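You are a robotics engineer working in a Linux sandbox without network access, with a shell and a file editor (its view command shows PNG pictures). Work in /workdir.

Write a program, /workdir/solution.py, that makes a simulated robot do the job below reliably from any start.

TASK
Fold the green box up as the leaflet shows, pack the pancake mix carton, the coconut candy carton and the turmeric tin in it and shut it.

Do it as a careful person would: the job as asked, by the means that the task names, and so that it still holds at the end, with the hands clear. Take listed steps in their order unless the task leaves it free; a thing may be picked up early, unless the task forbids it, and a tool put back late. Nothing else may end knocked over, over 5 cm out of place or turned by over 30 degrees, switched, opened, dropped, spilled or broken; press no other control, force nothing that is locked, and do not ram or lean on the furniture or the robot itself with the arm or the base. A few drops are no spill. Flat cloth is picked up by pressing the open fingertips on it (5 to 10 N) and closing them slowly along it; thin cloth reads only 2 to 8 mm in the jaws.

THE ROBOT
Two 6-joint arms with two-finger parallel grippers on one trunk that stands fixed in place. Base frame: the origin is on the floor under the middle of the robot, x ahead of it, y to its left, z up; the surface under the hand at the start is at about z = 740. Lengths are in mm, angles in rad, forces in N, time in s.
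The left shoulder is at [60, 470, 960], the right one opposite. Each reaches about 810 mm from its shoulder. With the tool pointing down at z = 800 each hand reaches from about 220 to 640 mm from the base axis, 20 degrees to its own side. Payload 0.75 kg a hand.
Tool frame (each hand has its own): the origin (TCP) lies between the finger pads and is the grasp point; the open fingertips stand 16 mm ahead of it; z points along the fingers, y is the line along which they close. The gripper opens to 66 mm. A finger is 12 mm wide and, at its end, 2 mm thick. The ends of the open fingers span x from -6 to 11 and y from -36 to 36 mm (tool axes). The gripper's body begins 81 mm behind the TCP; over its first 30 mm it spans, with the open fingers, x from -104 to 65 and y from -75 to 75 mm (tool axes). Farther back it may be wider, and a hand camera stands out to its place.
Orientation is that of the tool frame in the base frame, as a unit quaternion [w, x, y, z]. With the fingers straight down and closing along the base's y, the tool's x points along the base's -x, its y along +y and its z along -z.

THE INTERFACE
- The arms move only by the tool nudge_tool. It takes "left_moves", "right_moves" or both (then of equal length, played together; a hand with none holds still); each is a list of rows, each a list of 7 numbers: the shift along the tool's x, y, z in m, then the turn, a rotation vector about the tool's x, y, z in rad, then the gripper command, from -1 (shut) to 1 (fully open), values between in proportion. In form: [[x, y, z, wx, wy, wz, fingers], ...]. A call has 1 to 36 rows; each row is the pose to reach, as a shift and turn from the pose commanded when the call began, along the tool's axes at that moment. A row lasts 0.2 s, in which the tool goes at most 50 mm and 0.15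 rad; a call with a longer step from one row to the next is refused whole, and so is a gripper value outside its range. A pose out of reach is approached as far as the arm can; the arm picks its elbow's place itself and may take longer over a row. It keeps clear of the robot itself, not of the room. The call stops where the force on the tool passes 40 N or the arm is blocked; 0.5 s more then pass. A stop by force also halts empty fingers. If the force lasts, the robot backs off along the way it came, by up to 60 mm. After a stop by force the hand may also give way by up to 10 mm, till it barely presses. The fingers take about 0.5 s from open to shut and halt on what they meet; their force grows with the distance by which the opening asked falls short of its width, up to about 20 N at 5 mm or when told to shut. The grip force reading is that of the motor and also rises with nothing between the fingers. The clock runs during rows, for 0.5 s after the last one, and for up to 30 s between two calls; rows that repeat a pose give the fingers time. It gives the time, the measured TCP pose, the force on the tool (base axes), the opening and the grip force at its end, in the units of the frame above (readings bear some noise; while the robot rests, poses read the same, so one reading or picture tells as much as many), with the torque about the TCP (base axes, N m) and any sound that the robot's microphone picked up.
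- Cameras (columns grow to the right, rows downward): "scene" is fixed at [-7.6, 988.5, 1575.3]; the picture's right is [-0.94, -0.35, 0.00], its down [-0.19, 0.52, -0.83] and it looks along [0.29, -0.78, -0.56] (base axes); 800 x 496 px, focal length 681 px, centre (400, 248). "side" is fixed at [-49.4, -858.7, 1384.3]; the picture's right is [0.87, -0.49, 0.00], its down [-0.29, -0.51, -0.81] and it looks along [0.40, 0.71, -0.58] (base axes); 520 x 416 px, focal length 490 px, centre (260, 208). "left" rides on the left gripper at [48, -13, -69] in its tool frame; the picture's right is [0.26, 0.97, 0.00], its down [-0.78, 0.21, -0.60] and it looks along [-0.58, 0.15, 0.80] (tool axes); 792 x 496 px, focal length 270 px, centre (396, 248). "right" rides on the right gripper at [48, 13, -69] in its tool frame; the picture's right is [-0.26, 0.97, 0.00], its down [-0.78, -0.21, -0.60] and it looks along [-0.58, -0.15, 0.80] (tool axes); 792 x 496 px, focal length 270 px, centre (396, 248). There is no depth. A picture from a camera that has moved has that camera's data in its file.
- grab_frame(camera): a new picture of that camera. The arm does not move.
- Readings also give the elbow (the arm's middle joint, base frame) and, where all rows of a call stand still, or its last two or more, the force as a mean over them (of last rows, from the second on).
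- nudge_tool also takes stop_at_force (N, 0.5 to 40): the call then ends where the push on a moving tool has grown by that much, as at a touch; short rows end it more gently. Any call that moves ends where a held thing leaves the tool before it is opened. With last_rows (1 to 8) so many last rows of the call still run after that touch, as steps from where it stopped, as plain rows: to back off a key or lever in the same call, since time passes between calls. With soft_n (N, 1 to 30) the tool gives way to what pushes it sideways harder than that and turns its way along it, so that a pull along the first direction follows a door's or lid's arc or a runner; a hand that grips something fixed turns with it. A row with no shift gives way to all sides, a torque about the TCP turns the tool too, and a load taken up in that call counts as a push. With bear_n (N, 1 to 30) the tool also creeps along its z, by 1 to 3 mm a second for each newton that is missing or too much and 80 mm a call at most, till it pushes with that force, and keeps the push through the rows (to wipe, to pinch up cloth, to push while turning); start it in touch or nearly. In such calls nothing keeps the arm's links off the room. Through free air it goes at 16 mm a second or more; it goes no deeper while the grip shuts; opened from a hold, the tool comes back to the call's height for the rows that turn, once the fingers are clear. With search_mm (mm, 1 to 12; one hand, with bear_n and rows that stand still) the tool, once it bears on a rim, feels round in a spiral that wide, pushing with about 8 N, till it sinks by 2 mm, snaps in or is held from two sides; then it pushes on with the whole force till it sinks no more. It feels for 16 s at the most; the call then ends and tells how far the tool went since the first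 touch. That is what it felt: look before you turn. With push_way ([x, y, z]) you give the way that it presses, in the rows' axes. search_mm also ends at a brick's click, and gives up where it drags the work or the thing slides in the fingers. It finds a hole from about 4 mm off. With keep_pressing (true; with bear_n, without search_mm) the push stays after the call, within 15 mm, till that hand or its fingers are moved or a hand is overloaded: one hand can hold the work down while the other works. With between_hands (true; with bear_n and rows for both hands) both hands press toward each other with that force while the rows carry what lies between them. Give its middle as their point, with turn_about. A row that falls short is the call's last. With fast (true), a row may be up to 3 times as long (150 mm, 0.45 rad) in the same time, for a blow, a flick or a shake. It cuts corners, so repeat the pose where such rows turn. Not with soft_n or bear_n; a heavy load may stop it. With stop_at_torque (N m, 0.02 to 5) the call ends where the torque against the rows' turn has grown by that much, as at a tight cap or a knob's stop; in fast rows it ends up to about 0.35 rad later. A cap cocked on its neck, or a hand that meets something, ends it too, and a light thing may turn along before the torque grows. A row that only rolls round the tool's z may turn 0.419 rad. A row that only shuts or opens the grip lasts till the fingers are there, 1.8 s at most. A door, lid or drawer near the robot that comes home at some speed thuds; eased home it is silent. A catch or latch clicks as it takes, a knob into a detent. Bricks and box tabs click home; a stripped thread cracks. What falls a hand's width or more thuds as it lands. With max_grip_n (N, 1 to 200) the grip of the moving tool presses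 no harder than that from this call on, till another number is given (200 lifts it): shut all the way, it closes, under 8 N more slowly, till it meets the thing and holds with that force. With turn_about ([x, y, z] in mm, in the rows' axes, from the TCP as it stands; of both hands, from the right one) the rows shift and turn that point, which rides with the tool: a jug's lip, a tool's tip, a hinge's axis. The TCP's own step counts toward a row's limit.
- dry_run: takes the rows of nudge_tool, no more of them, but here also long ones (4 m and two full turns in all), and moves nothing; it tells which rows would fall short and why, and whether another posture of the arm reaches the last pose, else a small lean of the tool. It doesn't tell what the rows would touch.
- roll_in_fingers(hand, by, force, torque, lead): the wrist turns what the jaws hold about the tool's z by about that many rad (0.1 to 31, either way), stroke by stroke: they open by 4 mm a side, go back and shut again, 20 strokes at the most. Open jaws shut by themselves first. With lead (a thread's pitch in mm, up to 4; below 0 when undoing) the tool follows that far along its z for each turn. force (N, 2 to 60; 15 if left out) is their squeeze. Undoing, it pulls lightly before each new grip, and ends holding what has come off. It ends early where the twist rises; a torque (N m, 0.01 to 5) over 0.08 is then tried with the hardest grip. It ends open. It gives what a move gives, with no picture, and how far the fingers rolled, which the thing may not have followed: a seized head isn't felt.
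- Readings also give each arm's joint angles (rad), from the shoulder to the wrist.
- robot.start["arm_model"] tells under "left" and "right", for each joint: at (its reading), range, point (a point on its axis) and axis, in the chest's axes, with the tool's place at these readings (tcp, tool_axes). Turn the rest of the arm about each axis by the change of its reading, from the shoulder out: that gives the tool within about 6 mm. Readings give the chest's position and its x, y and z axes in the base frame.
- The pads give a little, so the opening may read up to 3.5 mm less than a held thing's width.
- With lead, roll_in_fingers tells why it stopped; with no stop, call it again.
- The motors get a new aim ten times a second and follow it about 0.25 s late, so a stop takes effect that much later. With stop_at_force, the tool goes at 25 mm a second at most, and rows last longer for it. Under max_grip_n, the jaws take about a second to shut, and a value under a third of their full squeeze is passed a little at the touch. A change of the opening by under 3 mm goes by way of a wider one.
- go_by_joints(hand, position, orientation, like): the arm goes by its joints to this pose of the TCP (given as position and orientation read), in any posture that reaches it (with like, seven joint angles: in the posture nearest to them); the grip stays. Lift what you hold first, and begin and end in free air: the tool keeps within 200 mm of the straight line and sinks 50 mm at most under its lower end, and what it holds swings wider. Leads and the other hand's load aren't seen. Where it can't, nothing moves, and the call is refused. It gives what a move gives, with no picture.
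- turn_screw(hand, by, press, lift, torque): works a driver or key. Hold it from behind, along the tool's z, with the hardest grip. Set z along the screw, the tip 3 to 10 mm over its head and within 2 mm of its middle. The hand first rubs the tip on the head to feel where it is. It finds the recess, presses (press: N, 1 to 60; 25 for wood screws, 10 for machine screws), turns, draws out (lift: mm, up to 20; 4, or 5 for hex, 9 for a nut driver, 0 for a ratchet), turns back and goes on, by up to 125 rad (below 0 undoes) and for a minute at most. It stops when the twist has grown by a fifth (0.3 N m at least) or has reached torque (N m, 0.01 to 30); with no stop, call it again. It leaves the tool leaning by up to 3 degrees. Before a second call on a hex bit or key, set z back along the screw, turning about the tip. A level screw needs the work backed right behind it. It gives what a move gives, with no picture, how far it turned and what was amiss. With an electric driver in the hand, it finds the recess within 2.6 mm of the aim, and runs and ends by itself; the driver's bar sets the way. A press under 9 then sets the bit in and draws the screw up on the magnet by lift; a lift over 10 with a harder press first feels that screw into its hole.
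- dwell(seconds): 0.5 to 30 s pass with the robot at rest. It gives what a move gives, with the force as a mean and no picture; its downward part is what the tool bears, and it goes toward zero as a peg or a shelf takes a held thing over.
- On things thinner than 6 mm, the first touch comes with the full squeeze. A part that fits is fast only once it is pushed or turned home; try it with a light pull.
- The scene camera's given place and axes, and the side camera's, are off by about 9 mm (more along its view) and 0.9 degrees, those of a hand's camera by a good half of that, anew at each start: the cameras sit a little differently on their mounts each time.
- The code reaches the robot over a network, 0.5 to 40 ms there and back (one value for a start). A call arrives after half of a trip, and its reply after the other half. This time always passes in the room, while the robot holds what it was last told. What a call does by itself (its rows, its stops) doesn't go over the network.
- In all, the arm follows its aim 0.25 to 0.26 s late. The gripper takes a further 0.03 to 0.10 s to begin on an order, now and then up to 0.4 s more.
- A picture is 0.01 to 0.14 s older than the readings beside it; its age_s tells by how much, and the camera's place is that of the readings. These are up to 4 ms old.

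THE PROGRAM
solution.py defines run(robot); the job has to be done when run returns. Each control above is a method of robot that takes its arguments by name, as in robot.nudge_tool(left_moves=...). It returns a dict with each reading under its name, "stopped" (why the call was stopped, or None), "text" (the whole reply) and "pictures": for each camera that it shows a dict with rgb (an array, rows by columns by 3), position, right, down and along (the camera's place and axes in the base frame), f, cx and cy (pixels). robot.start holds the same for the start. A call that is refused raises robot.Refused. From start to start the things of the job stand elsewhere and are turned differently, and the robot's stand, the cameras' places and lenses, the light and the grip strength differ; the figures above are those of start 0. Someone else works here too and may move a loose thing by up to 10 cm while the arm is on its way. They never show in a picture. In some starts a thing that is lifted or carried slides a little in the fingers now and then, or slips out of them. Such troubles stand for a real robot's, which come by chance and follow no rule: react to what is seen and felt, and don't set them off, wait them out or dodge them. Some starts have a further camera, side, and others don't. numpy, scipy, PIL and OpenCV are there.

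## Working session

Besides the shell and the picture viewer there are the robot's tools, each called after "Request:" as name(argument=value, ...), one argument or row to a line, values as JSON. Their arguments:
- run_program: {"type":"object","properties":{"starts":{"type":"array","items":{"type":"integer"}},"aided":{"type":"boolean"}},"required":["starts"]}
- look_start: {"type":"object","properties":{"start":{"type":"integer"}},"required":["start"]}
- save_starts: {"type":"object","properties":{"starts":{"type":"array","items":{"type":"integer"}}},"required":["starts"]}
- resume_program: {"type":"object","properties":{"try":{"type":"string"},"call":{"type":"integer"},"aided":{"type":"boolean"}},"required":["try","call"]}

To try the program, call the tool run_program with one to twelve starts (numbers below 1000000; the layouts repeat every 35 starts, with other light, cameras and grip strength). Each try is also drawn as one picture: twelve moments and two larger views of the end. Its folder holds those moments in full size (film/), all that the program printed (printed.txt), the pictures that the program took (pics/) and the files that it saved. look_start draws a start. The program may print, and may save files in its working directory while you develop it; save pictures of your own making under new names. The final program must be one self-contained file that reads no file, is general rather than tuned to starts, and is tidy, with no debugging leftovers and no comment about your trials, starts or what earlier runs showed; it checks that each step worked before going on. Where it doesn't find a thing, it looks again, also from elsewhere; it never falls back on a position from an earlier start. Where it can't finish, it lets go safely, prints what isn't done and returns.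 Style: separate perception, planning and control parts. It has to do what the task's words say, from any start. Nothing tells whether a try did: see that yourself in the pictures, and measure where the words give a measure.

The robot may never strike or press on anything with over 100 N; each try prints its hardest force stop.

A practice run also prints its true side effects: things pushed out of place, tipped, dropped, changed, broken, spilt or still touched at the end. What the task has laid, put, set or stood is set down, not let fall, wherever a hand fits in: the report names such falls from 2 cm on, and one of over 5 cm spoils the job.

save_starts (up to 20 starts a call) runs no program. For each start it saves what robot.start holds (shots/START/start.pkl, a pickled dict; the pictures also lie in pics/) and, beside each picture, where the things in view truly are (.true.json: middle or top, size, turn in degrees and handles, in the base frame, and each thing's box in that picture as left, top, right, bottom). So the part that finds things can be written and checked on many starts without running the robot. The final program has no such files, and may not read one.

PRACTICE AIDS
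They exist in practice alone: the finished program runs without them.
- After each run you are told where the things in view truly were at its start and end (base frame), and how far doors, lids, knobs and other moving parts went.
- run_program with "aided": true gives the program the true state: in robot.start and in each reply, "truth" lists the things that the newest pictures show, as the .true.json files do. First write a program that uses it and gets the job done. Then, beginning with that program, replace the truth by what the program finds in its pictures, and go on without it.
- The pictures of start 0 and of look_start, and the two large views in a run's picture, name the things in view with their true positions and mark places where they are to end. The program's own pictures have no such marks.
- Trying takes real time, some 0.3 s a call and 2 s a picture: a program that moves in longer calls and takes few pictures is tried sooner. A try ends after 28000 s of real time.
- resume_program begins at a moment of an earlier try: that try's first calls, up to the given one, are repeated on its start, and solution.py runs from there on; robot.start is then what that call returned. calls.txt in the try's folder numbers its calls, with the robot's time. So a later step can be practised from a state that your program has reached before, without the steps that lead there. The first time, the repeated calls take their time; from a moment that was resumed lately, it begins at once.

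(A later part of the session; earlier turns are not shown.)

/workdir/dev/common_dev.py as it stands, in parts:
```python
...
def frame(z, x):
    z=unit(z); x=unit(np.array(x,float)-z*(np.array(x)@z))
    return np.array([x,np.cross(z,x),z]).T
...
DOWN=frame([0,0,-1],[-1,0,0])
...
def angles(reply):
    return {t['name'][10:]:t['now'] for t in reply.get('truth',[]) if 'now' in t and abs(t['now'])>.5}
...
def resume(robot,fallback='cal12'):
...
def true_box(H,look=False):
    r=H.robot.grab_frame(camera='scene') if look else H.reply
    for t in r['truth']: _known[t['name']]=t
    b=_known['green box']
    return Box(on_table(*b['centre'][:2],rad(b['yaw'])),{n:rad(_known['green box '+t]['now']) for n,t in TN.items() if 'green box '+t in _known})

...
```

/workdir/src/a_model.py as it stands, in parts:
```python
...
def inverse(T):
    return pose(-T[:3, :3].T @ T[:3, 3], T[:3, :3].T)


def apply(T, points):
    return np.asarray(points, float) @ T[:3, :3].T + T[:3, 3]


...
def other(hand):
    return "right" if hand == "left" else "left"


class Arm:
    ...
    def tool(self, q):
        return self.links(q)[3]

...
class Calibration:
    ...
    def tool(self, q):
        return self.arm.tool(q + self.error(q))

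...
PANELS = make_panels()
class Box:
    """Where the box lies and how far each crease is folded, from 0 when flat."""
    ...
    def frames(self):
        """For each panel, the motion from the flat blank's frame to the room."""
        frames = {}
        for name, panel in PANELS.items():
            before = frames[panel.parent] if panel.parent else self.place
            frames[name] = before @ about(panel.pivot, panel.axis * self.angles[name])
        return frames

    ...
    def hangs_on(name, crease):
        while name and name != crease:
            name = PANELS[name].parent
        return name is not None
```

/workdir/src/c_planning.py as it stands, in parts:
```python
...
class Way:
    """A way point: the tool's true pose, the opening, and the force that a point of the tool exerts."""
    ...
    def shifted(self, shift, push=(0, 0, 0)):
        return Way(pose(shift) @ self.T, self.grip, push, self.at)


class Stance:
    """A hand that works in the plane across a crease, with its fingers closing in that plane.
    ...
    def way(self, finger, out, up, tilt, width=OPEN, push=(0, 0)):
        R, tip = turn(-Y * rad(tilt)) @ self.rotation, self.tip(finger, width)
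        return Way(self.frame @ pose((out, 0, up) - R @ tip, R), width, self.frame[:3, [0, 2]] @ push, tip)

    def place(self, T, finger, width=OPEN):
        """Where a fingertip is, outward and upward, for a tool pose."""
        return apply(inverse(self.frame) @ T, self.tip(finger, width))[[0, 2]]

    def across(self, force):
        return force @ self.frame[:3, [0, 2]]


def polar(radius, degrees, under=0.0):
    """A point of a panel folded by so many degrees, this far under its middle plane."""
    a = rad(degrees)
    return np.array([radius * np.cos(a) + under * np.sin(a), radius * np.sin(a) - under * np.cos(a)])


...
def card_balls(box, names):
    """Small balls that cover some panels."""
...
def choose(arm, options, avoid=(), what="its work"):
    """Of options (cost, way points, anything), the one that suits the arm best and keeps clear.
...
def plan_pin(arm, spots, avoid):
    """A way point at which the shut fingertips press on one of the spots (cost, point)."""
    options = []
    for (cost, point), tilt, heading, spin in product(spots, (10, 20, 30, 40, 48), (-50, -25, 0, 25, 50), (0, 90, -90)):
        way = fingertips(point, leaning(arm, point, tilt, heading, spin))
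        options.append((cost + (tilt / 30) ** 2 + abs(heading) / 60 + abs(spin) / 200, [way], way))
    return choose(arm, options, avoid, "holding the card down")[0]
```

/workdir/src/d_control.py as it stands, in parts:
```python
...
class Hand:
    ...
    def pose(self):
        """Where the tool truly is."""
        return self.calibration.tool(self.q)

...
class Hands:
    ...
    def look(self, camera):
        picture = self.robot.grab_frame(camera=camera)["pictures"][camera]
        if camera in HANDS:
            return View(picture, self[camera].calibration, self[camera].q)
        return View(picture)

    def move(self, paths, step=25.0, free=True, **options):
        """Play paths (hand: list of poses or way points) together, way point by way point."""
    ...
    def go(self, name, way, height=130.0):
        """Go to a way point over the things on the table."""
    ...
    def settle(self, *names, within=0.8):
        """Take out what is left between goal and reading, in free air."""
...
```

```bash
cd /workdir; cat src/d_control.py dev/common_dev.py dev/e8.py; cat tools/build.sh
```

```text
# =====================================================================================
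# CONTROL: the two hands
# =====================================================================================

class Hand:
    """One arm's state: what it was told, what it reads, and how far its joints trail."""

    STIFFNESS = np.array([230.0, 230.0, 230.0, 115.0, 115.0, 60.0]) * 1000

    def __init__(self, name, start):
        self.name = name
        self.arm = Arm(name, start)
        self.calibration = Calibration(self.arm)
        self.read(start)
        self.told = self.aim = self.q = np.array(start["arm_model"][name]["at"])[Arm.JOINTS]
        self.way = np.zeros(6)
        self.strain = np.zeros(6)
        self.grip = 66.0
        self.trail = {1: np.array([-.003, -.009, -.007, -.005, -.002, -.005]),
                      -1: np.array([.003, .0048, .003, .005, .007, .005])}

    def read(self, reply):
        q = np.array(reply[self.name + "_joint angles"])[Arm.JOINTS]
        tcp = self.arm.tool(q)[:3, 3]
        J = self.arm.levers(q, tcp)
        self.q = q + J @ np.linalg.solve(J.T @ J + 1e5 * np.eye(3), reply[self.name + "_position"] - tcp)
        self.force = np.array(reply[self.name + "_wrist_force"])
        self.moment = np.array(reply[self.name + "_moment"])
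        self.width = reply[self.name + "_grip_width"]

    @property
    def pose(self):
        """Where the tool truly is."""
        return self.calibration.tool(self.q)

    @property
    def goal(self):
        """Where the tool was last sent."""
        return self.calibration.tool(self.aim)

    def strain_for(self, q, way):
        """How far beyond their places the joints have to be told, to exert a way point's force."""
        return self.arm.levers(q, apply(self.arm.tool(q), way.at)) @ way.push / self.STIFFNESS

    def trail_scale(self, q, way):
        """A shoulder that lifts trails in proportion to the weight that it bears."""
        scale = np.ones(6)
        if way[1] < 0:
            scale[1] = max(self.arm.weight_torques(q)[1], 2.0)
        return scale

    def expected_trail(self, q, way):
        return np.where(way > 0, self.trail[1], np.where(way < 0, self.trail[-1], 0)) * self.trail_scale(q, way)

    def learn_trail(self, joints):
        """Take in how far the given joints trail after a move through free air."""
        seen = (self.q - self.told) / self.trail_scale(self.q, self.way)
        for j in np.flatnonzero(joints):
            self.trail[self.way[j]][j] += 0.35 * (seen[j] - self.trail[self.way[j]][j])


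class Hands:
    """Moves the hands along paths of true poses, making up for the joints' friction."""

    def __init__(self, robot):
        self.robot = robot
        self.hand = {name: Hand(name, robot.start) for name in HANDS}
        self.heard = ""
        self.log = []

    def __getitem__(self, name):
        return self.hand[name]

    def look(self, camera):
        picture = self.robot.grab_frame(camera=camera)["pictures"][camera]
        if camera in HANDS:
            return View(picture, self[camera].calibration, self[camera].q)
        return View(picture)

    def move(self, paths, step=25.0, free=True, **options):
        """Play paths (hand: list of poses or way points) together, way point by way point."""
        paths = {h: [w if isinstance(w, Way) else Way(w) for w in path] for h, path in paths.items()}
        count = max(len(path) for path in paths.values())
        now = {h: (self[h].goal, self[h].aim, self[h].grip, self[h].strain) for h in paths}
        rows = {h: [] for h in paths}
        for k in range(count):
            targets = {h: path[min(k, len(path) - 1)] for h, path in paths.items()}
            gaps = np.array([apart(now[h][0], targets[h].T) for h in paths])
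            pieces = int(max(gaps[:, 0].max() / step, gaps[:, 1].max() / min(0.1, step / 120))) + 1
            for h, way in targets.items():
                start, q, grip_was, strain_was = now[h]
                grip = grip_was if way.grip is None else way.grip
                for share in np.arange(1, pieces + 1) / pieces:
                    q = self[h].calibration.joints(blend(start, way.T, share), q)
                    if q is None:
                        raise Failed(f"the {h} hand cannot reach {np.round(way.T[:3, 3])}")
                    strain = strain_was + (self[h].strain_for(q, way) - strain_was) * share
                    rows[h].append((q, grip_was + (grip - grip_was) * share, strain))
                now[h] = (way.T, q, grip, strain)
        return self.play(rows, free, **options)

    def swing(self, name, T, grip=None):
        """Go to a pose by the shortest way in joint angles."""
        hand = self[name]
        q = hand.calibration.joints(T)
        if q is None:
            raise Failed(f"the {name} hand cannot reach {np.round(T[:3, 3])}")
        count = int(np.abs(q - hand.aim).max() / 0.09) + 2
        grip = hand.grip if grip is None else grip
        return self.play({name: [(hand.aim + (q - hand.aim) * i / count, grip, np.zeros(6))
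                                 for i in range(1, count + 1)]})

    def go(self, name, way, height=130.0):
        """Go to a way point over the things on the table."""
        hand = self[name]
        way = way if isinstance(way, Way) else Way(way)
        over = [pose(Z * max(TABLE_Z + height - T[2, 3], 0)) @ T for T in (hand.goal, way.T)]
        self.move({name: [over[0]]})
        self.swing(name, over[1], way.grip)
        self.move({name: [way]})

    def play(self, rows, free=True, slew=1.0, **options):
        """Send rows of joint angles, openings and strains, each joint told ahead by what it will trail."""
        orders, travel = {}, {}
        for h, path in rows.items():
            hand = self[h]
            orders[h], travel[h], loose, mark = [], np.zeros(6), hand.told - hand.strain, hand.aim.copy()
            lead = loose - hand.aim
            for q, grip, strain in path:
                change = q - mark
                moves = np.abs(change) > np.where(change * hand.way > 0, 0.0, 0.0015)
                way = np.where(moves, np.sign(change), hand.way)
                travel[h] = np.where(way == hand.way, travel[h], 0) + np.abs(change) * moves
                loose = np.where(moves, q - hand.expected_trail(q, way), loose)
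                mark, hand.way = np.where(moves, q, mark), way
                lead = lead + np.clip(loose - q - lead, -slew, slew)
                orders[h].append((q + lead + strain, grip))
            hand.aim, hand.strain = path[-1][0], path[-1][2]
        reply = self.send(orders, **options)
        if free and not reply["stopped"]:
            for h in rows:
                if not self[h].strain.any():
                    self[h].learn_trail((travel[h] > 0.03) & (self[h].way != 0))
        return reply

    def send(self, orders, **options):
        """Turn orders into the robot's rows, in as many calls as it takes."""
        names = list(orders)
        last = {h: self[h].told for h in names}
        steps = []
        for k in range(len(orders[names[0]])):
            gaps = np.array([apart(self[h].arm.tool(last[h]), self[h].arm.tool(orders[h][k][0])) for h in names])
            pieces = int(max(gaps[:, 0].max() / 46, gaps[:, 1].max() / 0.135)) + 1
            for i in range(1, pieces + 1):
                steps.append({h: (last[h] + (orders[h][k][0] - last[h]) * i / pieces, orders[h][k][1]) for h in names})
            last = {h: orders[h][k][0] for h in names}
        for first in range(0, len(steps), 36):
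            batch, moves = steps[first:first + 36], {}
            for h in names:
                back = inverse(self[h].arm.tool(self[h].told))
                shifts = [(back @ self[h].arm.tool(s[h][0]), s[h][1]) for s in batch]
                moves[h + "_moves"] = [[*map(float, D[:3, 3] / 1000), *map(float, turn_vector(D[:3, :3])),
                                        float(np.clip(grip / 33 - 1, -1, 1))] for D, grip in shifts]
                self[h].told, self[h].grip = batch[-1][h]
            reply = self.robot.nudge_tool(**moves, **options)
            self.take(reply)
            if reply["stopped"] or "out of reach" in reply["text"]:
                print("stopped:", reply["stopped"], [l for l in reply["text"].split("\n") if "reach" in l])  # DEBUG
                for h in names:
                    self[h].told = self[h].aim = self[h].q
                    self[h].way, self[h].strain = np.zeros(6), np.zeros(6)
                break
            for h in names: self.log.append((h, self[h].told, self[h].q, self[h].force, self[h].moment, self[h].way))  # DEBUG
        return reply

    def take(self, reply):
        self.reply = reply
        for hand in self.hand.values():
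            hand.read(reply)
        for line in reply["text"].split("\n"):
            if "sound" in line or "click" in line or "heard" in line:
                self.heard += line + "\n"
                print("HEARD", line)  # DEBUG

    def settle(self, *names, within=0.8):
        """Take out what is left between goal and reading, in free air."""
        for _ in range(3):
            orders = {}
            for h in names:
                hand = self[h]
                distance, angle = apart(hand.pose, hand.goal)
                if distance > within or angle > 0.015:
                    miss = hand.aim - hand.q
                    moves = np.abs(miss) > np.array([.001, .001, .0015, .004, .003, .008])
                    way = np.where(moves, np.sign(miss), hand.way)
                    told = np.where(way == hand.way, hand.told + miss * moves,
                                    hand.aim - 0.9 * hand.expected_trail(hand.aim, way))
                    hand.way = way
                    orders[h] = [(told, hand.grip)]
            if not orders:
                return
            self.send(orders)

import pickle, os
def frame(z, x):
    z=unit(z); x=unit(np.array(x,float)-z*(np.array(x)@z))
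    return np.array([x,np.cross(z,x),z]).T
def tips(p,R,lat=0.0):
    return pose(np.asarray(p,float)-R@np.array([5.0,lat,16.0]),R)
DOWN=frame([0,0,-1],[-1,0,0])
def truth_box(reply):
    T={t['name']:t for t in reply['truth']}; b=T['green box']
    return on_table(*b['centre'][:2],rad(b['yaw']))
def angles(reply):
    return {t['name'][10:]:t['now'] for t in reply.get('truth',[]) if 'now' in t and abs(t['now'])>.5}
def dev_calibrate(H,box):
    views=[]
    c=box.place[:3,3]
    for h,sg in (('left',1),('right',-1)):
        H.move({other(h):[pose([300,-sg*400,980],DOWN)]},step=40)
        for (dx,dy,z,tx,ty,yaw) in [(-30,120,900,0,-.3,0),(-60,60,830,.3,-.5,1.2),(-10,130,820,-.1,-.2,-1.2),(-100,20,850,.5,-.6,0),(0,170,810,.3,0,0.3),(-70,80,880,-.1,-.6,-.7),(-40,100,810,.5,-.7,.8)]:
            R=frame([tx,ty*sg,-1],[-np.cos(yaw),np.sin(yaw)*sg,0])
            T=pose([c[0]+dx,c[1]+(dy if sg>0 else -dy-130),z],R)
            if H[h].calibration.joints(T) is None: print('skip'); continue
            H.move({h:[T,T]},step=40); views.append(H.look(h))
            print(h,'err',np.round(H[h].pose[:3,3]-T[:3,3],1))
    H.move({'right':[pose([300,-400,980],DOWN)]},step=40)
    box,n,doubt=fit_box(views,box,shift=10,reaches=(30,20,12,8,5,3,3),calibrations=[H[h].calibration for h in HANDS])
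    print('box',np.round(box.place[:2,3],1),np.degrees(yaw_of(box.place)),n,doubt)
    for h in HANDS: v=H[h].calibration.values; print(h,np.round(np.degrees(v[:12]),2),np.round(v[12:15],1),np.round(np.degrees(v[15:]),2))
    return box,views
def save_state(H,box,name):
    pickle.dump((H.hand,box),open('/workdir/tmp/state_%s.pkl'%name,'wb')) if False else None
    pickle.dump(dict(hands={h:{k:v for k,v in vars(H[h]).items() if k not in('arm','calibration')}|dict(values=H[h].calibration.values) for h in HANDS},place=box.place,angles=box.angles),open('/workdir/tmp/state_%s.pkl'%name,'wb'))
def load_state(robot,name):
    s0=pickle.load(open('/workdir/shots/0/start.pkl','rb'))
    st=robot.start
    class R0: start=s0
    H=Hands(R0); H.robot=robot
    d=pickle.load(open('/workdir/tmp/state_%s.pkl'%name,'rb'))
    for h in HANDS:
        v=dict(d['hands'][h]); H[h].calibration.values=v.pop('values'); vars(H[h]).update(v)
    return H,Box(d['place'],d['angles'])

def show(H,tag,cam='scene'):
    r=H.robot.grab_frame(camera=cam)
    T={t['name']:t for t in r.get('truth',[])}
    b=T.get('green box',{})
    print(tag,b.get('centre'),b.get('yaw'),b.get('tilt'),angles(r),'| F',H['left'].force,H['right'].force)
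def tip_of(H,h,box):
    return np.round(apply(inverse(box.place)@H[h].pose,[5,0,16]),1)
def bt(box,p,z,x,lat=0.0):
    "tip pose given in box frame"
    return box.place@tips(p,frame(z,x),lat)
def stiffness(H):
    "regress joint torque on lag"
    rows=[]
    for h,told,q,F,M,way in H.log:
        a=H[h].arm; _,_,axes,T=a.links(q)
        rows.append((told-q, -(a.levers(q,T[:3,3])@F/1000+axes@M), a.weight_torques(q)))
    d,t,g=map(np.array,zip(*rows))
    K=[]
    for j in range(6):
        A=np.c_[d[:,j],g[:,j]]; c=np.linalg.lstsq(A,t[:,j],rcond=None)[0]; K.append(c[0])
        print('joint',j,np.round(c,2),'rms',np.round(np.std(t[:,j]-A@c),3),'of',np.round(np.std(t[:,j]),3))
    return np.array(K)
def _key(r): return '/workdir/tmp/st/%.2f_%.1f_%.1f.pkl'%(r['t'],r['left_position'][0],r['right_position'][1])
_send=Hands.send
def _saving_send(self,*a,**k):
    r=_send(self,*a,**k)
    if os.environ.get('MOCK'): return r
    pickle.dump({h:{k:v for k,v in vars(self[h]).items() if k not in('arm','calibration')}|dict(values=self[h].calibration.values) for h in HANDS}|dict(reply={k:v for k,v in r.items() if k!='pictures'}),open(_key(r),'wb'))
    return r
Hands.send=_saving_send
def resume(robot,fallback='cal12'):
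    H,box=load_state(robot,fallback)
    if os.path.exists(_key(robot.start)):
        d=pickle.load(open(_key(robot.start),'rb'))
        for h in HANDS:
            v=dict(d[h]); H[h].calibration.values=v.pop('values'); vars(H[h]).update(v)
    else:
        print('resync'); g=H['left']; g.read(robot.start); g.told=g.aim=g.q; g.way=np.zeros(6)
    H.reply=robot.start
    return H,Box(truth_box(robot.start))
TN={'near side':'right side','far side':'left side','near wing':'right lid wing','far wing':'left lid wing','flap':'lid flap','inner':'inner wall','top':'wall top','front':'front wall','back':'back wall','lid':'lid',
 'near front ear':'right front ear','far front ear':'left front ear','near back ear':'right back ear','far back ear':'left back ear'}
_known={}
def true_box(H,look=False):
    r=H.robot.grab_frame(camera='scene') if look else H.reply
    for t in r['truth']: _known[t['name']]=t
    b=_known['green box']
    return Box(on_table(*b['centre'][:2],rad(b['yaw'])),{n:rad(_known['green box '+t]['now']) for n,t in TN.items() if 'green box '+t in _known})

def toward(h,p,tilt):
    d=np.array([p[0]-60,p[1]-(470 if h=='left' else -470),0]); d=unit(d)
    return d*np.sin(rad(tilt))-Z*np.cos(rad(tilt)),d
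def pin(H,h,box,p,tilt,f=22,w=40):
    q=apply(box.place,[p[0],p[1],0]); z,d=toward(h,q,tilt)
    R=frame(z,-d); P=lambda up,f=0: Way(pose(q+up*Z-R@[10.5,0,16],R),w,(0,0,-f),(10.5,0,16))
    H.go(h,P(15)); H.move({h:[P(3),P(3,f/3),P(3,f*.66)]},step=6,free=False); g=f*.66
    for k in range(2):
        if H[h].force[2]<f-3: g+=(f-H[h].force[2])*.8; H.move({h:[P(3,g)]},free=False)
    print('pin',H[h].force)
LEN={'near side':53.4,'far side':53.4,'near wing':42,'far wing':42,'flap':44.5,'inner':51}
O=1
def press(H,h,way,f):
    H.go(h,way.shifted(12*Z)); g=f*.6
    H.move({h:[way,way.shifted(0*Z,-Z*g/2),way.shifted(0*Z,-Z*g)]},step=6,free=False)
    for k in range(3):
        if abs(H[h].force[2]-f)<3: break
        g+=np.clip((f-H[h].force[2])*.8,-6,8); H.move({h:[way.shifted(0*Z,-Z*g)]},free=False)
    print('pin',H[h].force,g)
def release(H,h):
    g=H[h]; H.move({h:[Way(g.goal),Way(pose(10*Z)@g.goal),Way(pose(70*Z)@g.goal)]},step=15,free=False)
def fold_path(S,L,a0,tilt,final=163):
    h=max(polar(L,a0)[1],0); ways=[]
    slope=np.array([np.sin(rad(-tilt)),np.cos(rad(tilt))])
    for a in np.arange(a0,46,8):
        ways.append(S.way(O,*(polar(L,a,1.45)-h*slope),tilt,push=(-7,0)))
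    p=polar(L,50,1.45)-(h+3)*slope
    ways.append(S.way(O,*p,tilt,push=(-5,0)))
    for a in (90,105,120,135,150,final):
        ways.append(S.way(O,*polar(38,a,1.45),max(tilt,-10),50,push=polar(4+a/25,a+90)))
    return ways
def fold(H,h,name,along,P=4,only=False):
    hand=H[h]; L=LEN[name]; box=true_box(H); parent=PANELS[name].parent
    kids=[n for n in PANELS if Box.hangs_on(n,name)]
    standing=card_balls(box,[n for n in PANELS if n not in kids and box.frames()[n][2,2]<.9])
    options=[]
    for lean,flip,tilt in product(range(-40,41,10),(1,-1),(-6,-15,-25)):
        S=Stance(box,name,along,lean,flip)
        ways=[S.way(O,L+8,-1.45,tilt),S.way(O,L+8,60,tilt)]+fold_path(S,L,10,tilt)[3::2]
        options.append((abs(abs(lean)-15)/20+(25+tilt)/15,ways,(S,tilt)))
    (S,tilt),swept=choose(hand.arm,options,[(standing,8,0)],name)
    moving=np.vstack([card_balls(box.folded({name:rad(a)}),kids) for a in (45,90,130,165)])
    hinge=S.frame
    spots=[((abs(v)/40)**2+abs(u+110)/60,apply(hinge,(u,v,1.45))) for u in (-85,-110,-135,-160) for v in (-90,-60,-30,0,30,60,90) if abs(v+along)<82]
    pw=plan_pin(H[other(h)].arm,spots,[(swept,25,0),(moving,12,0),(standing,10,0)])
    print('==',name,S.lean,S.flip,tilt,'pin at',np.round(apply(inverse(hinge)@pw.T,pw.at)),np.round(pw.T[:3,2],2))
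    def rep(t):
        b=true_box(H)
        print(t,np.round(S.place(hand.pose,O,hand.width),1),hand.width,H.reply[h+'_gripper_force'],'F',np.round(S.across(hand.force)),'ang',round(np.degrees(b.angles[name]),1),np.round(apply(inverse(S.frame)@Stance(b,name,along,0,1).frame,[0,0,0])[:2]))
    H.go(h,S.way(O,L+8,50,tilt)); H.look(h)
    press(H,other(h),pw,24)
    for k in range(4):
        box=true_box(H); S=Stance(box,name,along,S.lean,S.flip); a0=np.degrees(box.angles[name])
        H.move({h:[S.way(O,L+7,8,tilt)]}); H.settle(h)
        if a0>5: break
        H.move({h:[S.way(O,L+3.5,0,tilt),S.way(O,L+3.5,-.5,tilt,push=(0,-4))]},step=4,free=False); rep('down')
        z=S.place(hand.pose,O)[1]
        def W(a,up=0,f=0):
            w=S.way(O,*(polar(L+1,a)+(0,z+up)),tilt,push=(0,-f)); w.grip=16; return w
        hand.grip=16
        H.move({h:[W(0,0,8)]*4+[W(0,0,6),W(0,0,4),W(0,0,2)]+[W(a) for a in np.arange(0,3.1,.3)]},free=False,max_grip_n=P,slew=.003); rep('edge')
        for aa in ((5,8,11,14),(18,22,26,30),(35,40,45)):
            if hand.width<20: break
            H.move({h:[W(a) for a in aa]},step=3,free=False,slew=.003); rep(aa[-1])
        H.move({h:[Way(hand.goal,66),S.way(O,L+8,22,tilt)]},step=8,free=False,max_grip_n=200); rep('off')
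    else: return release(H,other(h))
    if only: return release(H,other(h))
    H.move({h:[S.way(O,L+5,0,tilt)]})
    ways=fold_path(S,L,a0,tilt)
    H.move({h:ways[:-6]},step=5,free=False); rep('50')
    H.move({h:ways[-6:-3]},step=6,free=False); rep('120')
    H.move({h:ways[-3:]},step=6,free=False); rep('end')
    w=ways[-1]; extra=np.zeros(2)
    for k in range(3):
        extra+=(S.place(w.T,O,50)-S.place(hand.pose,O,50)).clip(-5,5)
        if np.linalg.norm(hand.force)>26: break
        H.move({h:[w.shifted(S.frame[:3,[0,2]]@extra,w.push)]},free=False); rep('more')
    if name=='near side': H.move({h:[Way(hand.goal,None,w.push)]*20},free=False); rep('held')
    H.move({h:[S.way(O,*polar(38,a,5),max(tilt,-10),50) for a in (140,115)]+[S.way(O,12,45,max(tilt,-10),50),S.way(O,15,80,max(tilt,-10),50)]},step=12,free=False); rep('done')
    release(H,other(h))
def run(robot):
    H,box=resume(robot)
    true_box(H,True)
    fold(H,'left','far side',40,4,True)
    fold(H,'left','near side',-20,3,True)
#!/bin/bash
# build.sh [extra files]: concatenates src into solution.py
cd /workdir; cat src/[a-z]_*.py "$@" > solution.py
```

```bash
cd /workdir; sed -n 30,60p runs/021_start12/calls.txt | cut -c1-200; cat runs/020_start12/printed.txt | head -40; cat runs/019_start12/printed.txt | head -50; cat tools/mock.py
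```

```text
30 54.2 s grab_frame
31 57.2 s nudge_tool
32 58.7 s dwell
33 58.7 s grab_frame
34 59.7 s nudge_tool
35 64.1 s nudge_tool
36 65.3 s nudge_tool
37 65.3 s grab_frame
38 66.1 s nudge_tool
39 69.5 s nudge_tool
40 70.8 s nudge_tool
41 72.2 s nudge_tool
42 72.9 s nudge_tool
43 73.8 s nudge_tool
44 74.6 s nudge_tool
45 75.3 s nudge_tool
46 76.1 s nudge_tool
47 77.4 s nudge_tool
48 81.6 s nudge_tool
49 83.4 s nudge_tool
50 85.6 s nudge_tool
51 86.7 s nudge_tool
52 87.5 s nudge_tool
53 88.4 s nudge_tool
54 89.2 s nudge_tool
55 89.9 s nudge_tool
56 91.2 s nudge_tool
57 95.4 s nudge_tool
58 97.3 s nudge_tool
59 99.4 s nudge_tool
60 100.6 s nudge_tool
resync
  choose near side 0.2
  choose holding the card down 10.4
== near side -10 -1 -25 pin at [-160.   60.    1.] [ 0.22  0.71 -0.67]
pin [ 4.3  4.5 26. ] 25.12
down [55.6  1.4] F [ 5. 13.] ang 0.0 [0. 0.] pin [ 4.  4. 26.]
edge [51.6  1. ] F [12. 12.] ang -0.0 [0. 0.] pin [ 4.  3. 27.]
4 [42.6 10.9] F [ 0. -3.] ang 1.2 [0. 0.] pin [ 0. -0. 30.]
13 [37.8 17.5] F [-1. -1.] ang 1.2 [0. 0.] pin [ 2.  0. 30.]
30 [32.6 26.5] F [-0. -3.] ang 1.2 [0. 0.] pin [ 2.  3. 27.]
off [59.9 23.7] F [-1. -2.] ang 1.2 [0. 0.] pin [ 3.  3. 28.]
down [56.1  1.2] F [ 6. 15.] ang 1.2 [0. 0.] pin [ 2.  1. 27.]
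edge [51.7  1.1] F [13. 14.] ang 1.1 [0. 0.] pin [ 3.  3. 27.]
4 [51.7  4. ] F [ 6. -5.] ang 4.4 [0. 0.] pin [ 2.  1. 29.]
13 [50.8  9.9] F [ 7. -5.] ang 10.7 [0. 0.] pin [ 3.  2. 27.]
30 [46.5 18.6] F [ 9. -5.] ang 20.4 [-1. -1.] pin [ 4.  3. 27.]
off [59.7 23.1] F [-1. -2.] ang 3.9 [-1. -1.] pin [ 2.  1. 29.]
down [56.9  1.2] F [ 6. 14.] ang 3.9 [0. 0.] pin [ 2.  2. 27.]
edge [49.7  1.4] F [12. 14.] ang 3.9 [0. 0.] pin [ 3.  2. 27.]
4 [49.   4.3] F [ 7. -3.] ang 7.9 [0. 0.] pin [ 0. -1. 29.]
13 [47.8 10. ] F [ 6. -4.] ang 14.3 [0. 0.] pin [ 1. -0. 29.]
30 [44.2 19.1] F [ 6. -5.] ang 24.6 [-1. -3.] pin [ 2.  1. 27.]
off [60.  22.8] F [-1. -2.] ang 6.9 [-1. -3.] pin [ 2. -0. 28.]
50 [35.  30.6] F [ 7. -3.] ang 43.1 [0. 0.] pin [ 2.  1. 27.]
120 [-20.3  32. ] F [6. 4.] ang 123.0 [0. 0.] pin [ 2.  2. 27.]
end [-31.2  20.6] F [16. 27.] ang 147.6 [0. 0.] pin [ 2.  2. 28.]
held [-34.7  13.6] F [10. 21.] ang 160.8 [-1.  0.] pin [ 2.  1. 28.]
done [15.4 81.8] F [-0. -2.] ang 91.3 [-1.  0.] pin [-1. -2. 30.]
  choose far side 5.1
  choose holding the card down 4.8
== far side -40 -1 -6 pin at [-110.  -30.    1.] [ 0.11  0.63 -0.77]
pin [-1.8 -3.3 24.2] 18.64
down [57.6  1.4] F [-1.  8.] ang 0.3 [0. 0.] pin [ 1.  1. 19.]
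edge [50.5  1.7] F [21.  3.] ang 0.2 [-3.  3.] pin [-5. -5. 26.]
4 [50.7  3.8] F [ 9. -3.] ang 2.4 [-3.  3.] pin [-3. -3. 26.]
13 [49.2 13. ] F [16. -5.] ang 12.6 [-4.  3.] pin [-5. -3. 26.]
30 [36.9 23.8] F [ 6. -3.] ang 0.0 [-4.  3.] pin [-1.  0. 22.]
off [61.3 20. ] F [-5.  1.] ang 0.0 [-4.  3.] pin [-2. -1. 23.]
down [58.6  1.5] F [-1. 15.] ang 0.0 [0. 0.] pin [ 1.  3. 21.]
edge [51.2  1.6] F [21.  2.] ang 0.0 [-2.  1.] pin [-6. -6. 28.]
resync
  choose near side 0.2
  choose holding the card down 9.6
== near side -10 -1 -25 pin at [-160.   60.    1.] [ 0.22  0.71 -0.67]
pin [ 4.5  4.2 26.9] 23.84
down [57.9  1.2] F [ 9. 15.] ang 0.0 [0. 0.] pin [ 7.  7. 25.]
edge [41.3  5.6] F [-1. -2.] ang -0.0 [0. 0.] pin [ 3.  2. 28.]
9 [28.3 13.1] F [-0. -2.] ang -0.0 [0. 0.] pin [ 6.  5. 26.]
30 [23.8 23.2] F [-1. -2.] ang -0.0 [0. 0.] pin [ 6.  6. 26.]
off [59.8 21.8] F [-2. -2.] ang -0.0 [0. 0.] pin [ 6.  6. 26.]
down [57.2  1.1] F [ 7. 14.] ang 0.0 [ 1. -0.] pin [ 4.  4. 26.]
edge [38.7  6.3] F [ 0. -1.] ang -0.0 [ 1. -0.] pin [ 3.  2. 28.]
9 [26.4 12.7] F [-1. -2.] ang -0.0 [ 1. -0.] pin [ 4.  3. 26.]
30 [23.1 21.5] F [-1. -2.] ang -0.0 [ 1. -0.] pin [ 6.  6. 25.]
off [58.9 22.8] F [-2. -2.] ang -0.0 [ 1. -0.] pin [ 5.  5. 25.]
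down [55.7  1.2] F [ 5. 12.] ang -0.0 [0. 0.] pin [ 3.  4. 25.]
edge [46.1  4.7] F [-1. -2.] ang -0.0 [0. 0.] pin [ 2.  3. 28.]
9 [32.9 14.5] F [-1. -3.] ang -0.0 [0. 0.] pin [ 3.  4. 27.]
30 [29.8 24.8] F [-0. -1.] ang -0.0 [0. 0.] pin [ 4.  4. 25.]
off [57.7 22.2] F [-1. -1.] ang -0.0 [0. 0.] pin [ 3.  3. 26.]
down [57.5  1.1] F [ 8. 14.] ang 0.0 [0. 0.] pin [ 3.  3. 25.]
edge [40.7  5.1] F [-1. -2.] ang -0.0 [0. 0.] pin [-0. -0. 28.]
9 [27.6 14.8] F [-1. -2.] ang -0.0 [0. 0.] pin [ 2.  2. 27.]
30 [24.3 23.3] F [-1. -2.] ang -0.0 [0. 0.] pin [ 2.  2. 26.]
off [58.  22.9] F [-2. -2.] ang -0.0 [0. 0.] pin [ 2.  2. 27.]
  choose far side 4.5
  choose holding the card down 3.0
== far side -40 -1 -6 pin at [-160.  -30.    1.] [ 0.26  0.43 -0.87]
pin [ 0.1  0.1 21.8] 20.24
down [59.8  1.1] F [-1. 16.] ang 0.1 [0. 0.] pin [ 1.  3. 22.]
edge [51.9  2.1] F [17. -3.] ang 0.6 [-1.  1.] pin [-5. -5. 29.]
9 [51.2  9. ] F [14. -4.] ang 8.5 [-2.  3.] pin [-3. -3. 28.]
30 [32.5 18.2] F [ 6. -3.] ang 3.7 [-3.  4.] pin [-2.  0. 23.]
off [62.7 21.4] F [-5.  1.] ang 3.7 [-3.  4.] pin [-1. -1. 24.]
down [59.   1.4] F [-5. 15.] ang 3.7 [0. 0.] pin [ 1.  4. 20.]
edge [52.3  3.2] F [15. -2.] ang 5.4 [-1.  0.] pin [-4. -4. 28.]
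9 [51.4 10.4] F [11. -4.] ang 13.1 [-1.  0.] pin [-2. -3. 24.]
30 [44.2 23.8] F [14. -3.] ang 28.7 [-2.  4.] pin [-4. -4. 26.]
off [62.6 21.7] F [-5.  1.] ang 8.4 [-2.  4.] pin [-3. -1. 26.]
50 [36.8 32.1] F [10. -3.] ang 45.4 [-2.  3.] pin [-3. -1. 26.]
120 [-8.1 36.1] F [8. 2.] ang 104.9 [-2.  3.] pin [-2. -2. 24.]
end [-17.6  20.5] F [ 6. 14.] ang 136.4 [-2.  3.] pin [-1.  2. 23.]
done [17.9 86.4] F [ 0. -2.] ang 70.3 [-2.  3.] pin [-3. -0. 25.]
"""mock.py [run_dir call]: runs solution.py on an ideal robot to catch errors"""
import sys,os,pickle,glob,json,io,contextlib; os.environ['MOCK']='1'
sys.path.insert(0,'/workdir'); sys.path.insert(0,'/workdir/tools')
import numpy as np, solution as S, common
s0=common.start(0)
class Robot:
    class Refused(Exception): pass
    def __init__(s,start):
        s.start=start; s.arm={h:S.Arm(h,s0) for h in S.HANDS}; s.r=dict(start); s.t=0; s.calls=0
        s.q={h:np.array(start[h+'_joint angles'])[S.Arm.JOINTS] for h in S.HANDS}
    def nudge_tool(s,**k):
        s.calls+=1
        for h in S.HANDS:
            rows=k.get(h+'_moves')
            if not rows: continue
            T0=s.arm[h].tool(s.q[h]); n=len(rows)
            for r in rows:
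                q=s.arm[h].joints(T0@S.pose(np.array(r[:3])*1000,S.turn(r[3:6])),s.q[h])
                if q is None: print('MOCK unreachable',h); continue
                s.q[h]=q
            s.r[h+'_joint angles']=list(np.insert(s.q[h],2,0)); s.r[h+'_position']=list(s.arm[h].tool(s.q[h])[:3,3]); s.r[h+'_grip_width']=(rows[-1][6]+1)*33
        s.t+=n*.2+.5
        return dict(s.r,stopped=None,text='')
    def grab_frame(s,camera): s.calls+=1; return dict(pictures={camera:s0['pictures'][camera]},truth=s.r.get('truth',[]))
    def dwell(s,seconds): return dict(s.r,stopped=None,text='')
if len(sys.argv)>2:
    t=[l.split()[1] for l in open(sys.argv[1]+'/calls.txt') if l.split()[0]==sys.argv[2]][0]
    fs=[f for f in glob.glob('/workdir/tmp/st/*.pkl') if abs(float(os.path.basename(f).split('_')[0])-float(t))<.06]
    start=pickle.load(open(max(fs,key=os.path.getmtime),'rb'))['reply']
else:
    d=pickle.load(open('/workdir/tmp/state_cal12.pkl','rb')); start=dict(s0)
    for h in S.HANDS:
        q=d['hands'][h]['q']; start[h+'_joint angles']=list(np.insert(q,2,0)); start[h+'_position']=list(S.Arm(h,s0).tool(q)[:3,3])
    start['truth']=list(common.truth(12).values())
R=Robot(start); out=io.StringIO()
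try:
    with contextlib.redirect_stdout(out): S.run(R)
finally:
    L=out.getvalue().split('\n'); print('\n'.join([l for l in L[:-4] if 'MOCK' in l][:8]+L[-int(os.environ.get("N",4)):])); print('mock time',round(R.t),'calls',R.calls)
```

```bash
cd /workdir; cat src/b_perception.py; cat tools/common.py tools/summ.py
```

```text
# =====================================================================================
# PERCEPTION
# =====================================================================================

class View:
    """One picture. A hand's picture knows the joint readings that it was taken at."""

    def __init__(self, picture, calibration=None, q=None):
        self.calibration, self.q = calibration, q
        self.f, self.centre = picture["f"], np.array([picture["cx"], picture["cy"]]) - 0.5
        self.given = pose(picture["position"], np.array([picture[k] for k in ("right", "down", "along")]).T)
        self.rgb = np.asarray(picture["rgb"])
        smooth = cv2.GaussianBlur(self.rgb.astype(np.float32), (0, 0), 0.7) + 3
        self.red = smooth[..., 0]
        self.bright = smooth.max(axis=2)
        self.greenness = np.log(smooth[..., 1] / smooth[..., 0])
        self.yellowness = np.log(smooth[..., 1] / smooth[..., 2])
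        self.slack = np.zeros(6)
        self.update()

    def update(self):
        """Work the camera's pose out anew from the calibration and this picture's own slack."""
        if self.calibration:
            q = self.q + self.calibration.error(self.q) + self.slack
            self.camera = self.calibration.arm.tool(q) @ self.calibration.camera_in_tool()
        else:
            self.camera = pose(self.given[:3, 3] + self.slack[:3], turn(self.slack[3:]) @ self.given[:3, :3])

    def slack_spread(self):
        return np.array([.002, .002, .003, .004, .004, .005]) if self.calibration else np.r_[[8.0] * 3, [0.012] * 3]

    def slack_twists(self):
        """How each slack value moves the camera, as rows of a turn and a shift of the origin."""
        if not self.calibration:
            return np.array([np.r_[0, 0, 0, e] for e in np.eye(3)]
                            + [np.r_[e, np.cross(self.camera[:3, 3], e)] for e in np.eye(3)])
        arm = self.calibration.arm
        elbow, wrist, axes, _ = arm.links(self.q + self.calibration.error(self.q))
        return np.c_[axes, np.cross([arm.shoulder, arm.shoulder, elbow, wrist, wrist, wrist], axes)]

    def calibration_twists(self):
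        joints = self.slack_twists()
        axes = self.calibration.tool(self.q)[:3, :3].T
        return np.vstack([joints, joints * self.calibration.arm.weight_torques(self.q)[:, None],
                          np.c_[np.zeros((3, 3)), axes], np.c_[axes, np.cross(self.camera[:3, 3], axes)]])

    def local(self, points):
        return (np.asarray(points, float) - self.camera[:3, 3]) @ self.camera[:3, :3]

    def project(self, points):
        p = self.local(points)
        return self.centre + self.f * p[..., :2] / np.maximum(p[..., 2:], 5.0)

    def on_plane(self, pixels, z):
        rays = np.c_[(np.asarray(pixels, float) - self.centre) / self.f, np.ones(len(pixels))] @ self.camera[:3, :3].T
        return self.camera[:3, 3] + rays * ((z - self.camera[2, 3]) / np.minimum(rays[:, 2:], -1e-3))

    @staticmethod
    def sample(image, pixels):
        return map_coordinates(image, [pixels[..., 1], pixels[..., 0]], order=1, cval=np.nan)

    def fill(self, mask, corners, value=1):
        """Draw a flat polygon into a mask, cut off where it passes behind the camera."""
        p, kept = self.local(corners), []
        for a, b in zip(p, np.roll(p, -1, axis=0)):
            if a[2] > 10:
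                kept.append(a)
            if (a[2] > 10) != (b[2] > 10):
                kept.append(a + (b - a) * (10 - a[2]) / (b[2] - a[2]))
        if len(kept) > 2:
            kept = np.array(kept)
            pixels = self.centre + self.f * kept[:, :2] / kept[:, 2:]
            cv2.fillPoly(mask, [np.round(pixels * 8).astype(np.int32)], value, shift=3)

    def silhouette(self, box):
        mask = np.zeros(self.red.shape, np.uint8)
        for name, frame in box.frames().items():
            self.fill(mask, apply(frame, PANELS[name].corners + Z * CARD / 2))
        return mask


def find_edges(view, box, reach):
    """Match the box's outline with steps from green to table within reach pixels of it.

    Gives the outline's points, their panels, the normals in the picture and the offsets along them.
    """
    names = list(PANELS)
    frames = box.frames()
    low = np.vstack([apply(frames[n], PANELS[n].edge_points) for n in names])
    normal = np.vstack([PANELS[n].edge_normals @ frames[n][:3, :3].T for n in names])
    up = np.vstack([np.tile(frames[n][:3, 2], (len(PANELS[n].edge_points), 1)) for n in names])
    owner = np.concatenate([[i] * len(PANELS[n].edge_points) for i, n in enumerate(names)])
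    along = view.project(low + np.cross(up, normal)) - view.project(low)
    across = np.c_[along[:, 1], -along[:, 0]] / (np.linalg.norm(along, axis=1, keepdims=True) + 1e-9)
    across *= np.sign(np.sum(across * (view.project(low + normal) - view.project(low)), axis=1))[:, None]
    outer = np.sum(across * (view.project(low + CARD * up) - view.project(low)), axis=1) > 0
    points = low + CARD * up * outer[:, None]
    pixels = view.project(points)
    covered = view.silhouette(box).astype(np.float32)
    keep = (view.local(points)[:, 2] > 40) & (view.sample(covered, pixels + 2.5 * across) < 0.3)
    keep &= view.sample(covered, pixels + 5 * across) < 0.3
    points, owner, across, pixels = points[keep], owner[keep], across[keep], pixels[keep]
    steps = np.arange(-reach - 3, reach + 3.01, 0.5)
    line = pixels[:, None] + steps[None, :, None] * across[:, None]
    red, green, yellow = (view.sample(image, line) for image in (view.red, view.greenness, view.yellowness))
    fitting = (green[:, :-12] > 0.15) & (green[:, 12:] < 0.05) & (yellow[:, 12:] > 0.2)
    rise = np.nan_to_num(np.where(fitting, red[:, 7:-5] - red[:, 5:-7], 0))
    best = np.clip((rise * (1 - 0.4 * np.abs(steps[6:-6]) / reach)).argmax(axis=1), 1, rise.shape[1] - 2)
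    a, b, c = (rise[np.arange(len(best)), best + k] for k in (-1, 0, 1))
    found = (a > 0) & (c > 0) & (b > 5)
    offset = steps[6:-6][best] + np.clip(0.25 * (a - c) / np.minimum(a - 2 * b + c, -1e-6), -0.5, 0.5)
    return points[found], owner[found], across[found], offset[found]


def fit_box(views, guess, creases=None, shift=5.0, reaches=(12, 8, 5, 3, 3), calibrations=()):
    """Fit the box's place, the given creases (name: spread) and calibrations to the pictures.

    Gives the box, the number of outline points that agree, and how uncertain each crease stays.
    """
    creases = creases or {}
    first_own = 3 + len(creases)
    first_slack = first_own + 18 * len(calibrations)
    spread = np.concatenate([[shift, shift, shift / 150], list(creases.values())]
                            + [c.SPREAD for c in calibrations] + [v.slack_spread() for v in views])
    x = np.concatenate([np.zeros(first_own)] + [c.values for c in calibrations] + [v.slack for v in views])
    moved = np.array([[Box.hangs_on(name, crease) for crease in creases] for name in PANELS], bool)
    box = guess
    for reach in reaches:
        frames, rows, offsets = box.frames(), [], []
        own = [np.r_[0, 0, 0, X], np.r_[0, 0, 0, Y], np.r_[Z, np.cross(box.place[:3, 3], Z)]]
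        for name in creases:
            axis = frames[name][:3, :3] @ PANELS[name].axis
            own.append(np.r_[axis, np.cross(apply(frames[name], PANELS[name].pivot), axis)])
        for i, view in enumerate(views):
            view.update()
            points, owner, across, offset = find_edges(view, box, reach)
            p = view.local(points)
            pull = (np.c_[across, -np.sum(across * p[:, :2], axis=1) / p[:, 2]] * view.f / p[:, 2:]) @ view.camera[:3, :3].T
            wrench = np.c_[np.cross(points, pull), pull]
            J = np.zeros((len(points), len(x)))
            J[:, :first_own] = wrench @ np.array(own).T
            J[:, 3:first_own] *= moved[owner]
            if view.calibration in calibrations:
                k = first_own + 18 * calibrations.index(view.calibration)
                J[:, k:k + 18] = -wrench @ view.calibration_twists().T
            J[:, first_slack + 6 * i:first_slack + 6 * i + 6] = -wrench @ view.slack_twists().T
            rows.append(J)
            offsets.append(offset)
        J, offset = np.vstack(rows), np.concatenate(offsets)
        step = np.zeros(len(x))
        for scale in np.array([0.5, 0.3, 0.2, 0.15]) * reach:
            weight = 1 / (1 + ((offset - J @ step) / scale) ** 2) / max(1.5, scale) ** 2
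            information = J.T @ (J * weight[:, None]) + np.diag(spread**-2.0)
            step = np.linalg.solve(information, J.T @ (weight * offset) - x / spread**2)
        x = x + step
        place = on_table(*(guess.place[:2, 3] + x[:2]), yaw_of(guess.place) + x[2])
        box = Box(place, guess.angles | {n: guess.angles[n] + x[3 + k] for k, n in enumerate(creases)})
        for k, calibration in enumerate(calibrations):
            calibration.values = x[first_own + 18 * k:first_own + 18 * k + 18]
        for i, view in enumerate(views):
            view.slack = x[first_slack + 6 * i:first_slack + 6 * i + 6]
            view.update()
    doubt = np.sqrt(np.diag(np.linalg.inv(information)))
    agreeing = int(np.sum(np.abs(offset - J @ step) < 1.0))
    return box, agreeing, dict(zip(["x", "y", "yaw", *creases], doubt))

import json,glob,pickle,numpy as np,cv2
def loadpic(path):
    p=json.load(open(path+'.json'))
    for k in ('position','right','down','along'): p[k]=np.array(p[k],float)
    p['rgb']=cv2.imread(path+'.png')[:,:,::-1].copy()
    return p
def truth(s):
    T={}
    for f in glob.glob(f'/workdir/shots/{s}/pics/*.true.json'):
        for t in json.load(open(f))['things']: T[t['name']]=t
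    return T
def start(s): return pickle.load(open(f'/workdir/shots/{s}/start.pkl','rb'))
def proj(p,P):
    d=np.asarray(P,float)-p['position']; z=d@p['along']
    return np.stack([p['cx']+p['f']*(d@p['right'])/z,p['cy']+p['f']*(d@p['down'])/z],-1)
import json,glob,pickle
for s in range(35):
    T={}
    for f in glob.glob(f'shots/{s}/pics/*.true.json'):
        for t in json.load(open(f))['things']: T[t['name']]=t
    d=pickle.load(open(f'shots/{s}/start.pkl','rb'))
    b=T['green box']
    print(s,list(d['pictures'])[3:], 'box',b['centre'],b['size'],b['yaw'],'lid',T.get('green box lid',{}).get('centre'),'chest',d['chest position'])
    for n in ['pancake mix carton','coconut candy carton','turmeric tin']:
        if n in T: print('      ',n,T[n]['centre'],T[n]['size'],T[n]['yaw'])
    o=[n for n in T if not n.startswith('green box') and n not in ['pancake mix carton','coconut candy carton','turmeric tin']]
    if o: print('   other',[(n,T[n].get('centre'),T[n].get('size')) for n in o])
```

```bash
cd /workdir; cat > dev/e9.py <<'EOF'
LEN={'near side':53.4,'far side':53.4,'near wing':42,'far wing':42,'flap':44.5,'inner':51}
O=1
def park(H,h):
    sg=1 if h=='left' else -1
    H.go(h,pose([330,sg*400,930],DOWN))
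def press(H,h,way,f):
    H.go(h,way.shifted(12*Z)); g=f*.6
    H.move({h:[way,way.shifted(0*Z,-Z*g/2),way.shifted(0*Z,-Z*g)]},step=6,free=False)
    for k in range(3):
        if abs(H[h].force[2]-f)<3: break
        g+=np.clip((f-H[h].force[2])*.8,-6,8); H.move({h:[way.shifted(0*Z,-Z*g)]},free=False)
    print('pin',H[h].force,round(g,1))
def release(H,h):
    g=H[h]; H.move({h:[Way(g.goal),Way(pose(10*Z)@g.goal),Way(pose(70*Z)@g.goal)]},step=15,free=False)
def setup(H,h,name,along,tilt,pinf=24):
    hand=H[h]; L=LEN[name]; box=true_box(H)
    kids=[n for n in PANELS if Box.hangs_on(n,name)]
    standing=card_balls(box,[n for n in PANELS if n not in kids and box.frames()[n][2,2]<.9])
    options=[]
    for lean,flip in product(range(-40,41,10),(1,-1)):
        S=Stance(box,name,along,lean,flip)
        ways=[S.way(O,L+8,-1.45,tilt),S.way(O,L+8,60,tilt)]
        options.append((abs(abs(lean)-10)/20,ways,S))
    S,swept=choose(hand.arm,options,[(standing,8,0)],name)
    hinge=S.frame
    spots=[((abs(v)/40)**2+abs(u+110)/60,apply(hinge,(u,v,1.45))) for u in (-85,-110,-135,-160) for v in (-90,-60,-30,0,30,60,90) if abs(v+along)<82]
    pw=plan_pin(H[other(h)].arm,spots,[(swept,25,0),(standing,10,0)])
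    print('==',name,S.lean,S.flip,tilt,'pin at',np.round(apply(inverse(hinge)@pw.T,pw.at)))
    H.go(h,S.way(O,L+8,50,tilt)); H.look(h)
    press(H,other(h),pw,pinf)
    return S
def trial(H,h,name,S,tilt,method,F,top=30,da=2):
    hand=H[h]; L=LEN[name]; box=true_box(H); S=Stance(box,name,S.along,S.lean,S.flip)
    print('--',name,method,F,tilt)
    z=[0]
    def rep(t):
        b=true_box(H); a=b.angles[name]; p=S.place(hand.pose,O,hand.width); sh=apply(inverse(S.frame)@Stance(b,name,S.along,0,1).frame,[0,0,0])
        d=p-(sh[0],z[0]+1.45); r=d@(np.cos(a),np.sin(a)); u=d@(-np.sin(a),np.cos(a))
        print(t,'tip',np.round(p,1),'r,u %.1f %.1f'%(r,u),'F',np.round(S.across(hand.force)),'ang %.1f'%np.degrees(a),np.round(sh[:2],1))
        return np.degrees(a)
    H.move({h:[S.way(O,L+7,8,tilt)]}); H.settle(h); rep('air')
    H.move({h:[S.way(O,L+3.5,0,tilt),S.way(O,L+3.5,-.5,tilt,push=(0,-4))]},step=4,free=False)
    z[0]=S.place(hand.pose,O)[1]; rep('down')
    W=lambda a,f=0,g=0,r=0: S.way(O,*(polar(L+r,a)+(0,z[0])),tilt,push=polar(-f,a)+(0,-g))
    if method=='strain':
        H.move({h:[W(0,F/2,6),W(0,F,6)]},free=False,slew=.004); rep('edge')
        for g in (3,0): H.move({h:[W(0,F,g)]},free=False,slew=.004); rep('ease')
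        for a in np.arange(1,top,da):
            H.move({h:[W(a,F)]},free=False,slew=.004)
            if rep(a)<a-7: break
    if method=='bear':
        H.move({h:[W(0,3,6),W(0,5,6)]},free=False,slew=.004); rep('edge')
        for aa in ((0,0,0,.5,1,1.5,2,3,4),(5,6,7,8,9,10),(12,14,16,18),(20,23,26,30)):
            d=hand.arm.tool(hand.told)[:3,:3].T@(S.frame[:3,[0,2]]@polar(-1,aa[-1]/2))
            H.move({h:[W(a,5) for a in aa]},free=False,slew=.004,bear_n=F,push_way=[float(v) for v in d])
            if rep(aa[-1])<aa[-1]-7: break
        print(H.reply['text'][:300])
        hand.told=hand.aim=hand.q; hand.way=np.zeros(6); hand.strain=np.zeros(6)
    H.move({h:[Way(hand.goal,66),S.way(O,L+8,25,tilt)]},step=8,free=False); return rep('off')
def run(robot):
    H,box=resume(robot)
    true_box(H,True)
    S=setup(H,'left','far side',40,-6)
    for m,F in (('strain',7),('strain',11),('bear',4)):
        if trial(H,'left','far side',S,-6,m,F)>2.5: break
    release(H,'right'); park(H,'right')
    S=setup(H,'left','near side',-20,-6)
    for m,F in (('bear',4),('strain',7),('strain',11)):
        if trial(H,'left','near side',S,-6,m,F)>2.5: break
EOF
tools/build.sh dev/common_dev.py dev/e9.py; N=12 python3 tools/mock.py
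```

```text
air tip [61.1  8.3] r,u 61.1 6.8 F [-1.  0.] ang 0.0 [0. 0.]
down tip [55.8 -4.5] r,u 55.8 -1.5 F [-1.  0.] ang 0.0 [0. 0.]
edge tip [39.5 -6.8] r,u 39.5 -3.8 F [-1.  0.] ang 0.0 [0. 0.]
ease tip [38.4 -3.4] r,u 38.4 -0.4 F [-1.  0.] ang 0.0 [0. 0.]
ease tip [37.4  0. ] r,u 37.4 3.0 F [-1.  0.] ang 0.0 [0. 0.]
1 tip [37.2  2.7] r,u 37.2 5.7 F [-1.  0.] ang 0.0 [0. 0.]
3 tip [36.8  5.9] r,u 36.8 8.9 F [-1.  0.] ang 0.0 [0. 0.]
5 tip [36.4  9.2] r,u 36.4 12.2 F [-1.  0.] ang 0.0 [0. 0.]
7 tip [35.9 12.5] r,u 35.9 15.5 F [-1.  0.] ang 0.0 [0. 0.]
9 tip [35.6 14.8] r,u 35.6 17.8 F [-1.  0.] ang 0.0 [0. 0.]
off tip [61.9 32.2] r,u 61.9 35.2 F [-1.  0.] ang 0.0 [0. 0.]

mock time 106 calls 101
```

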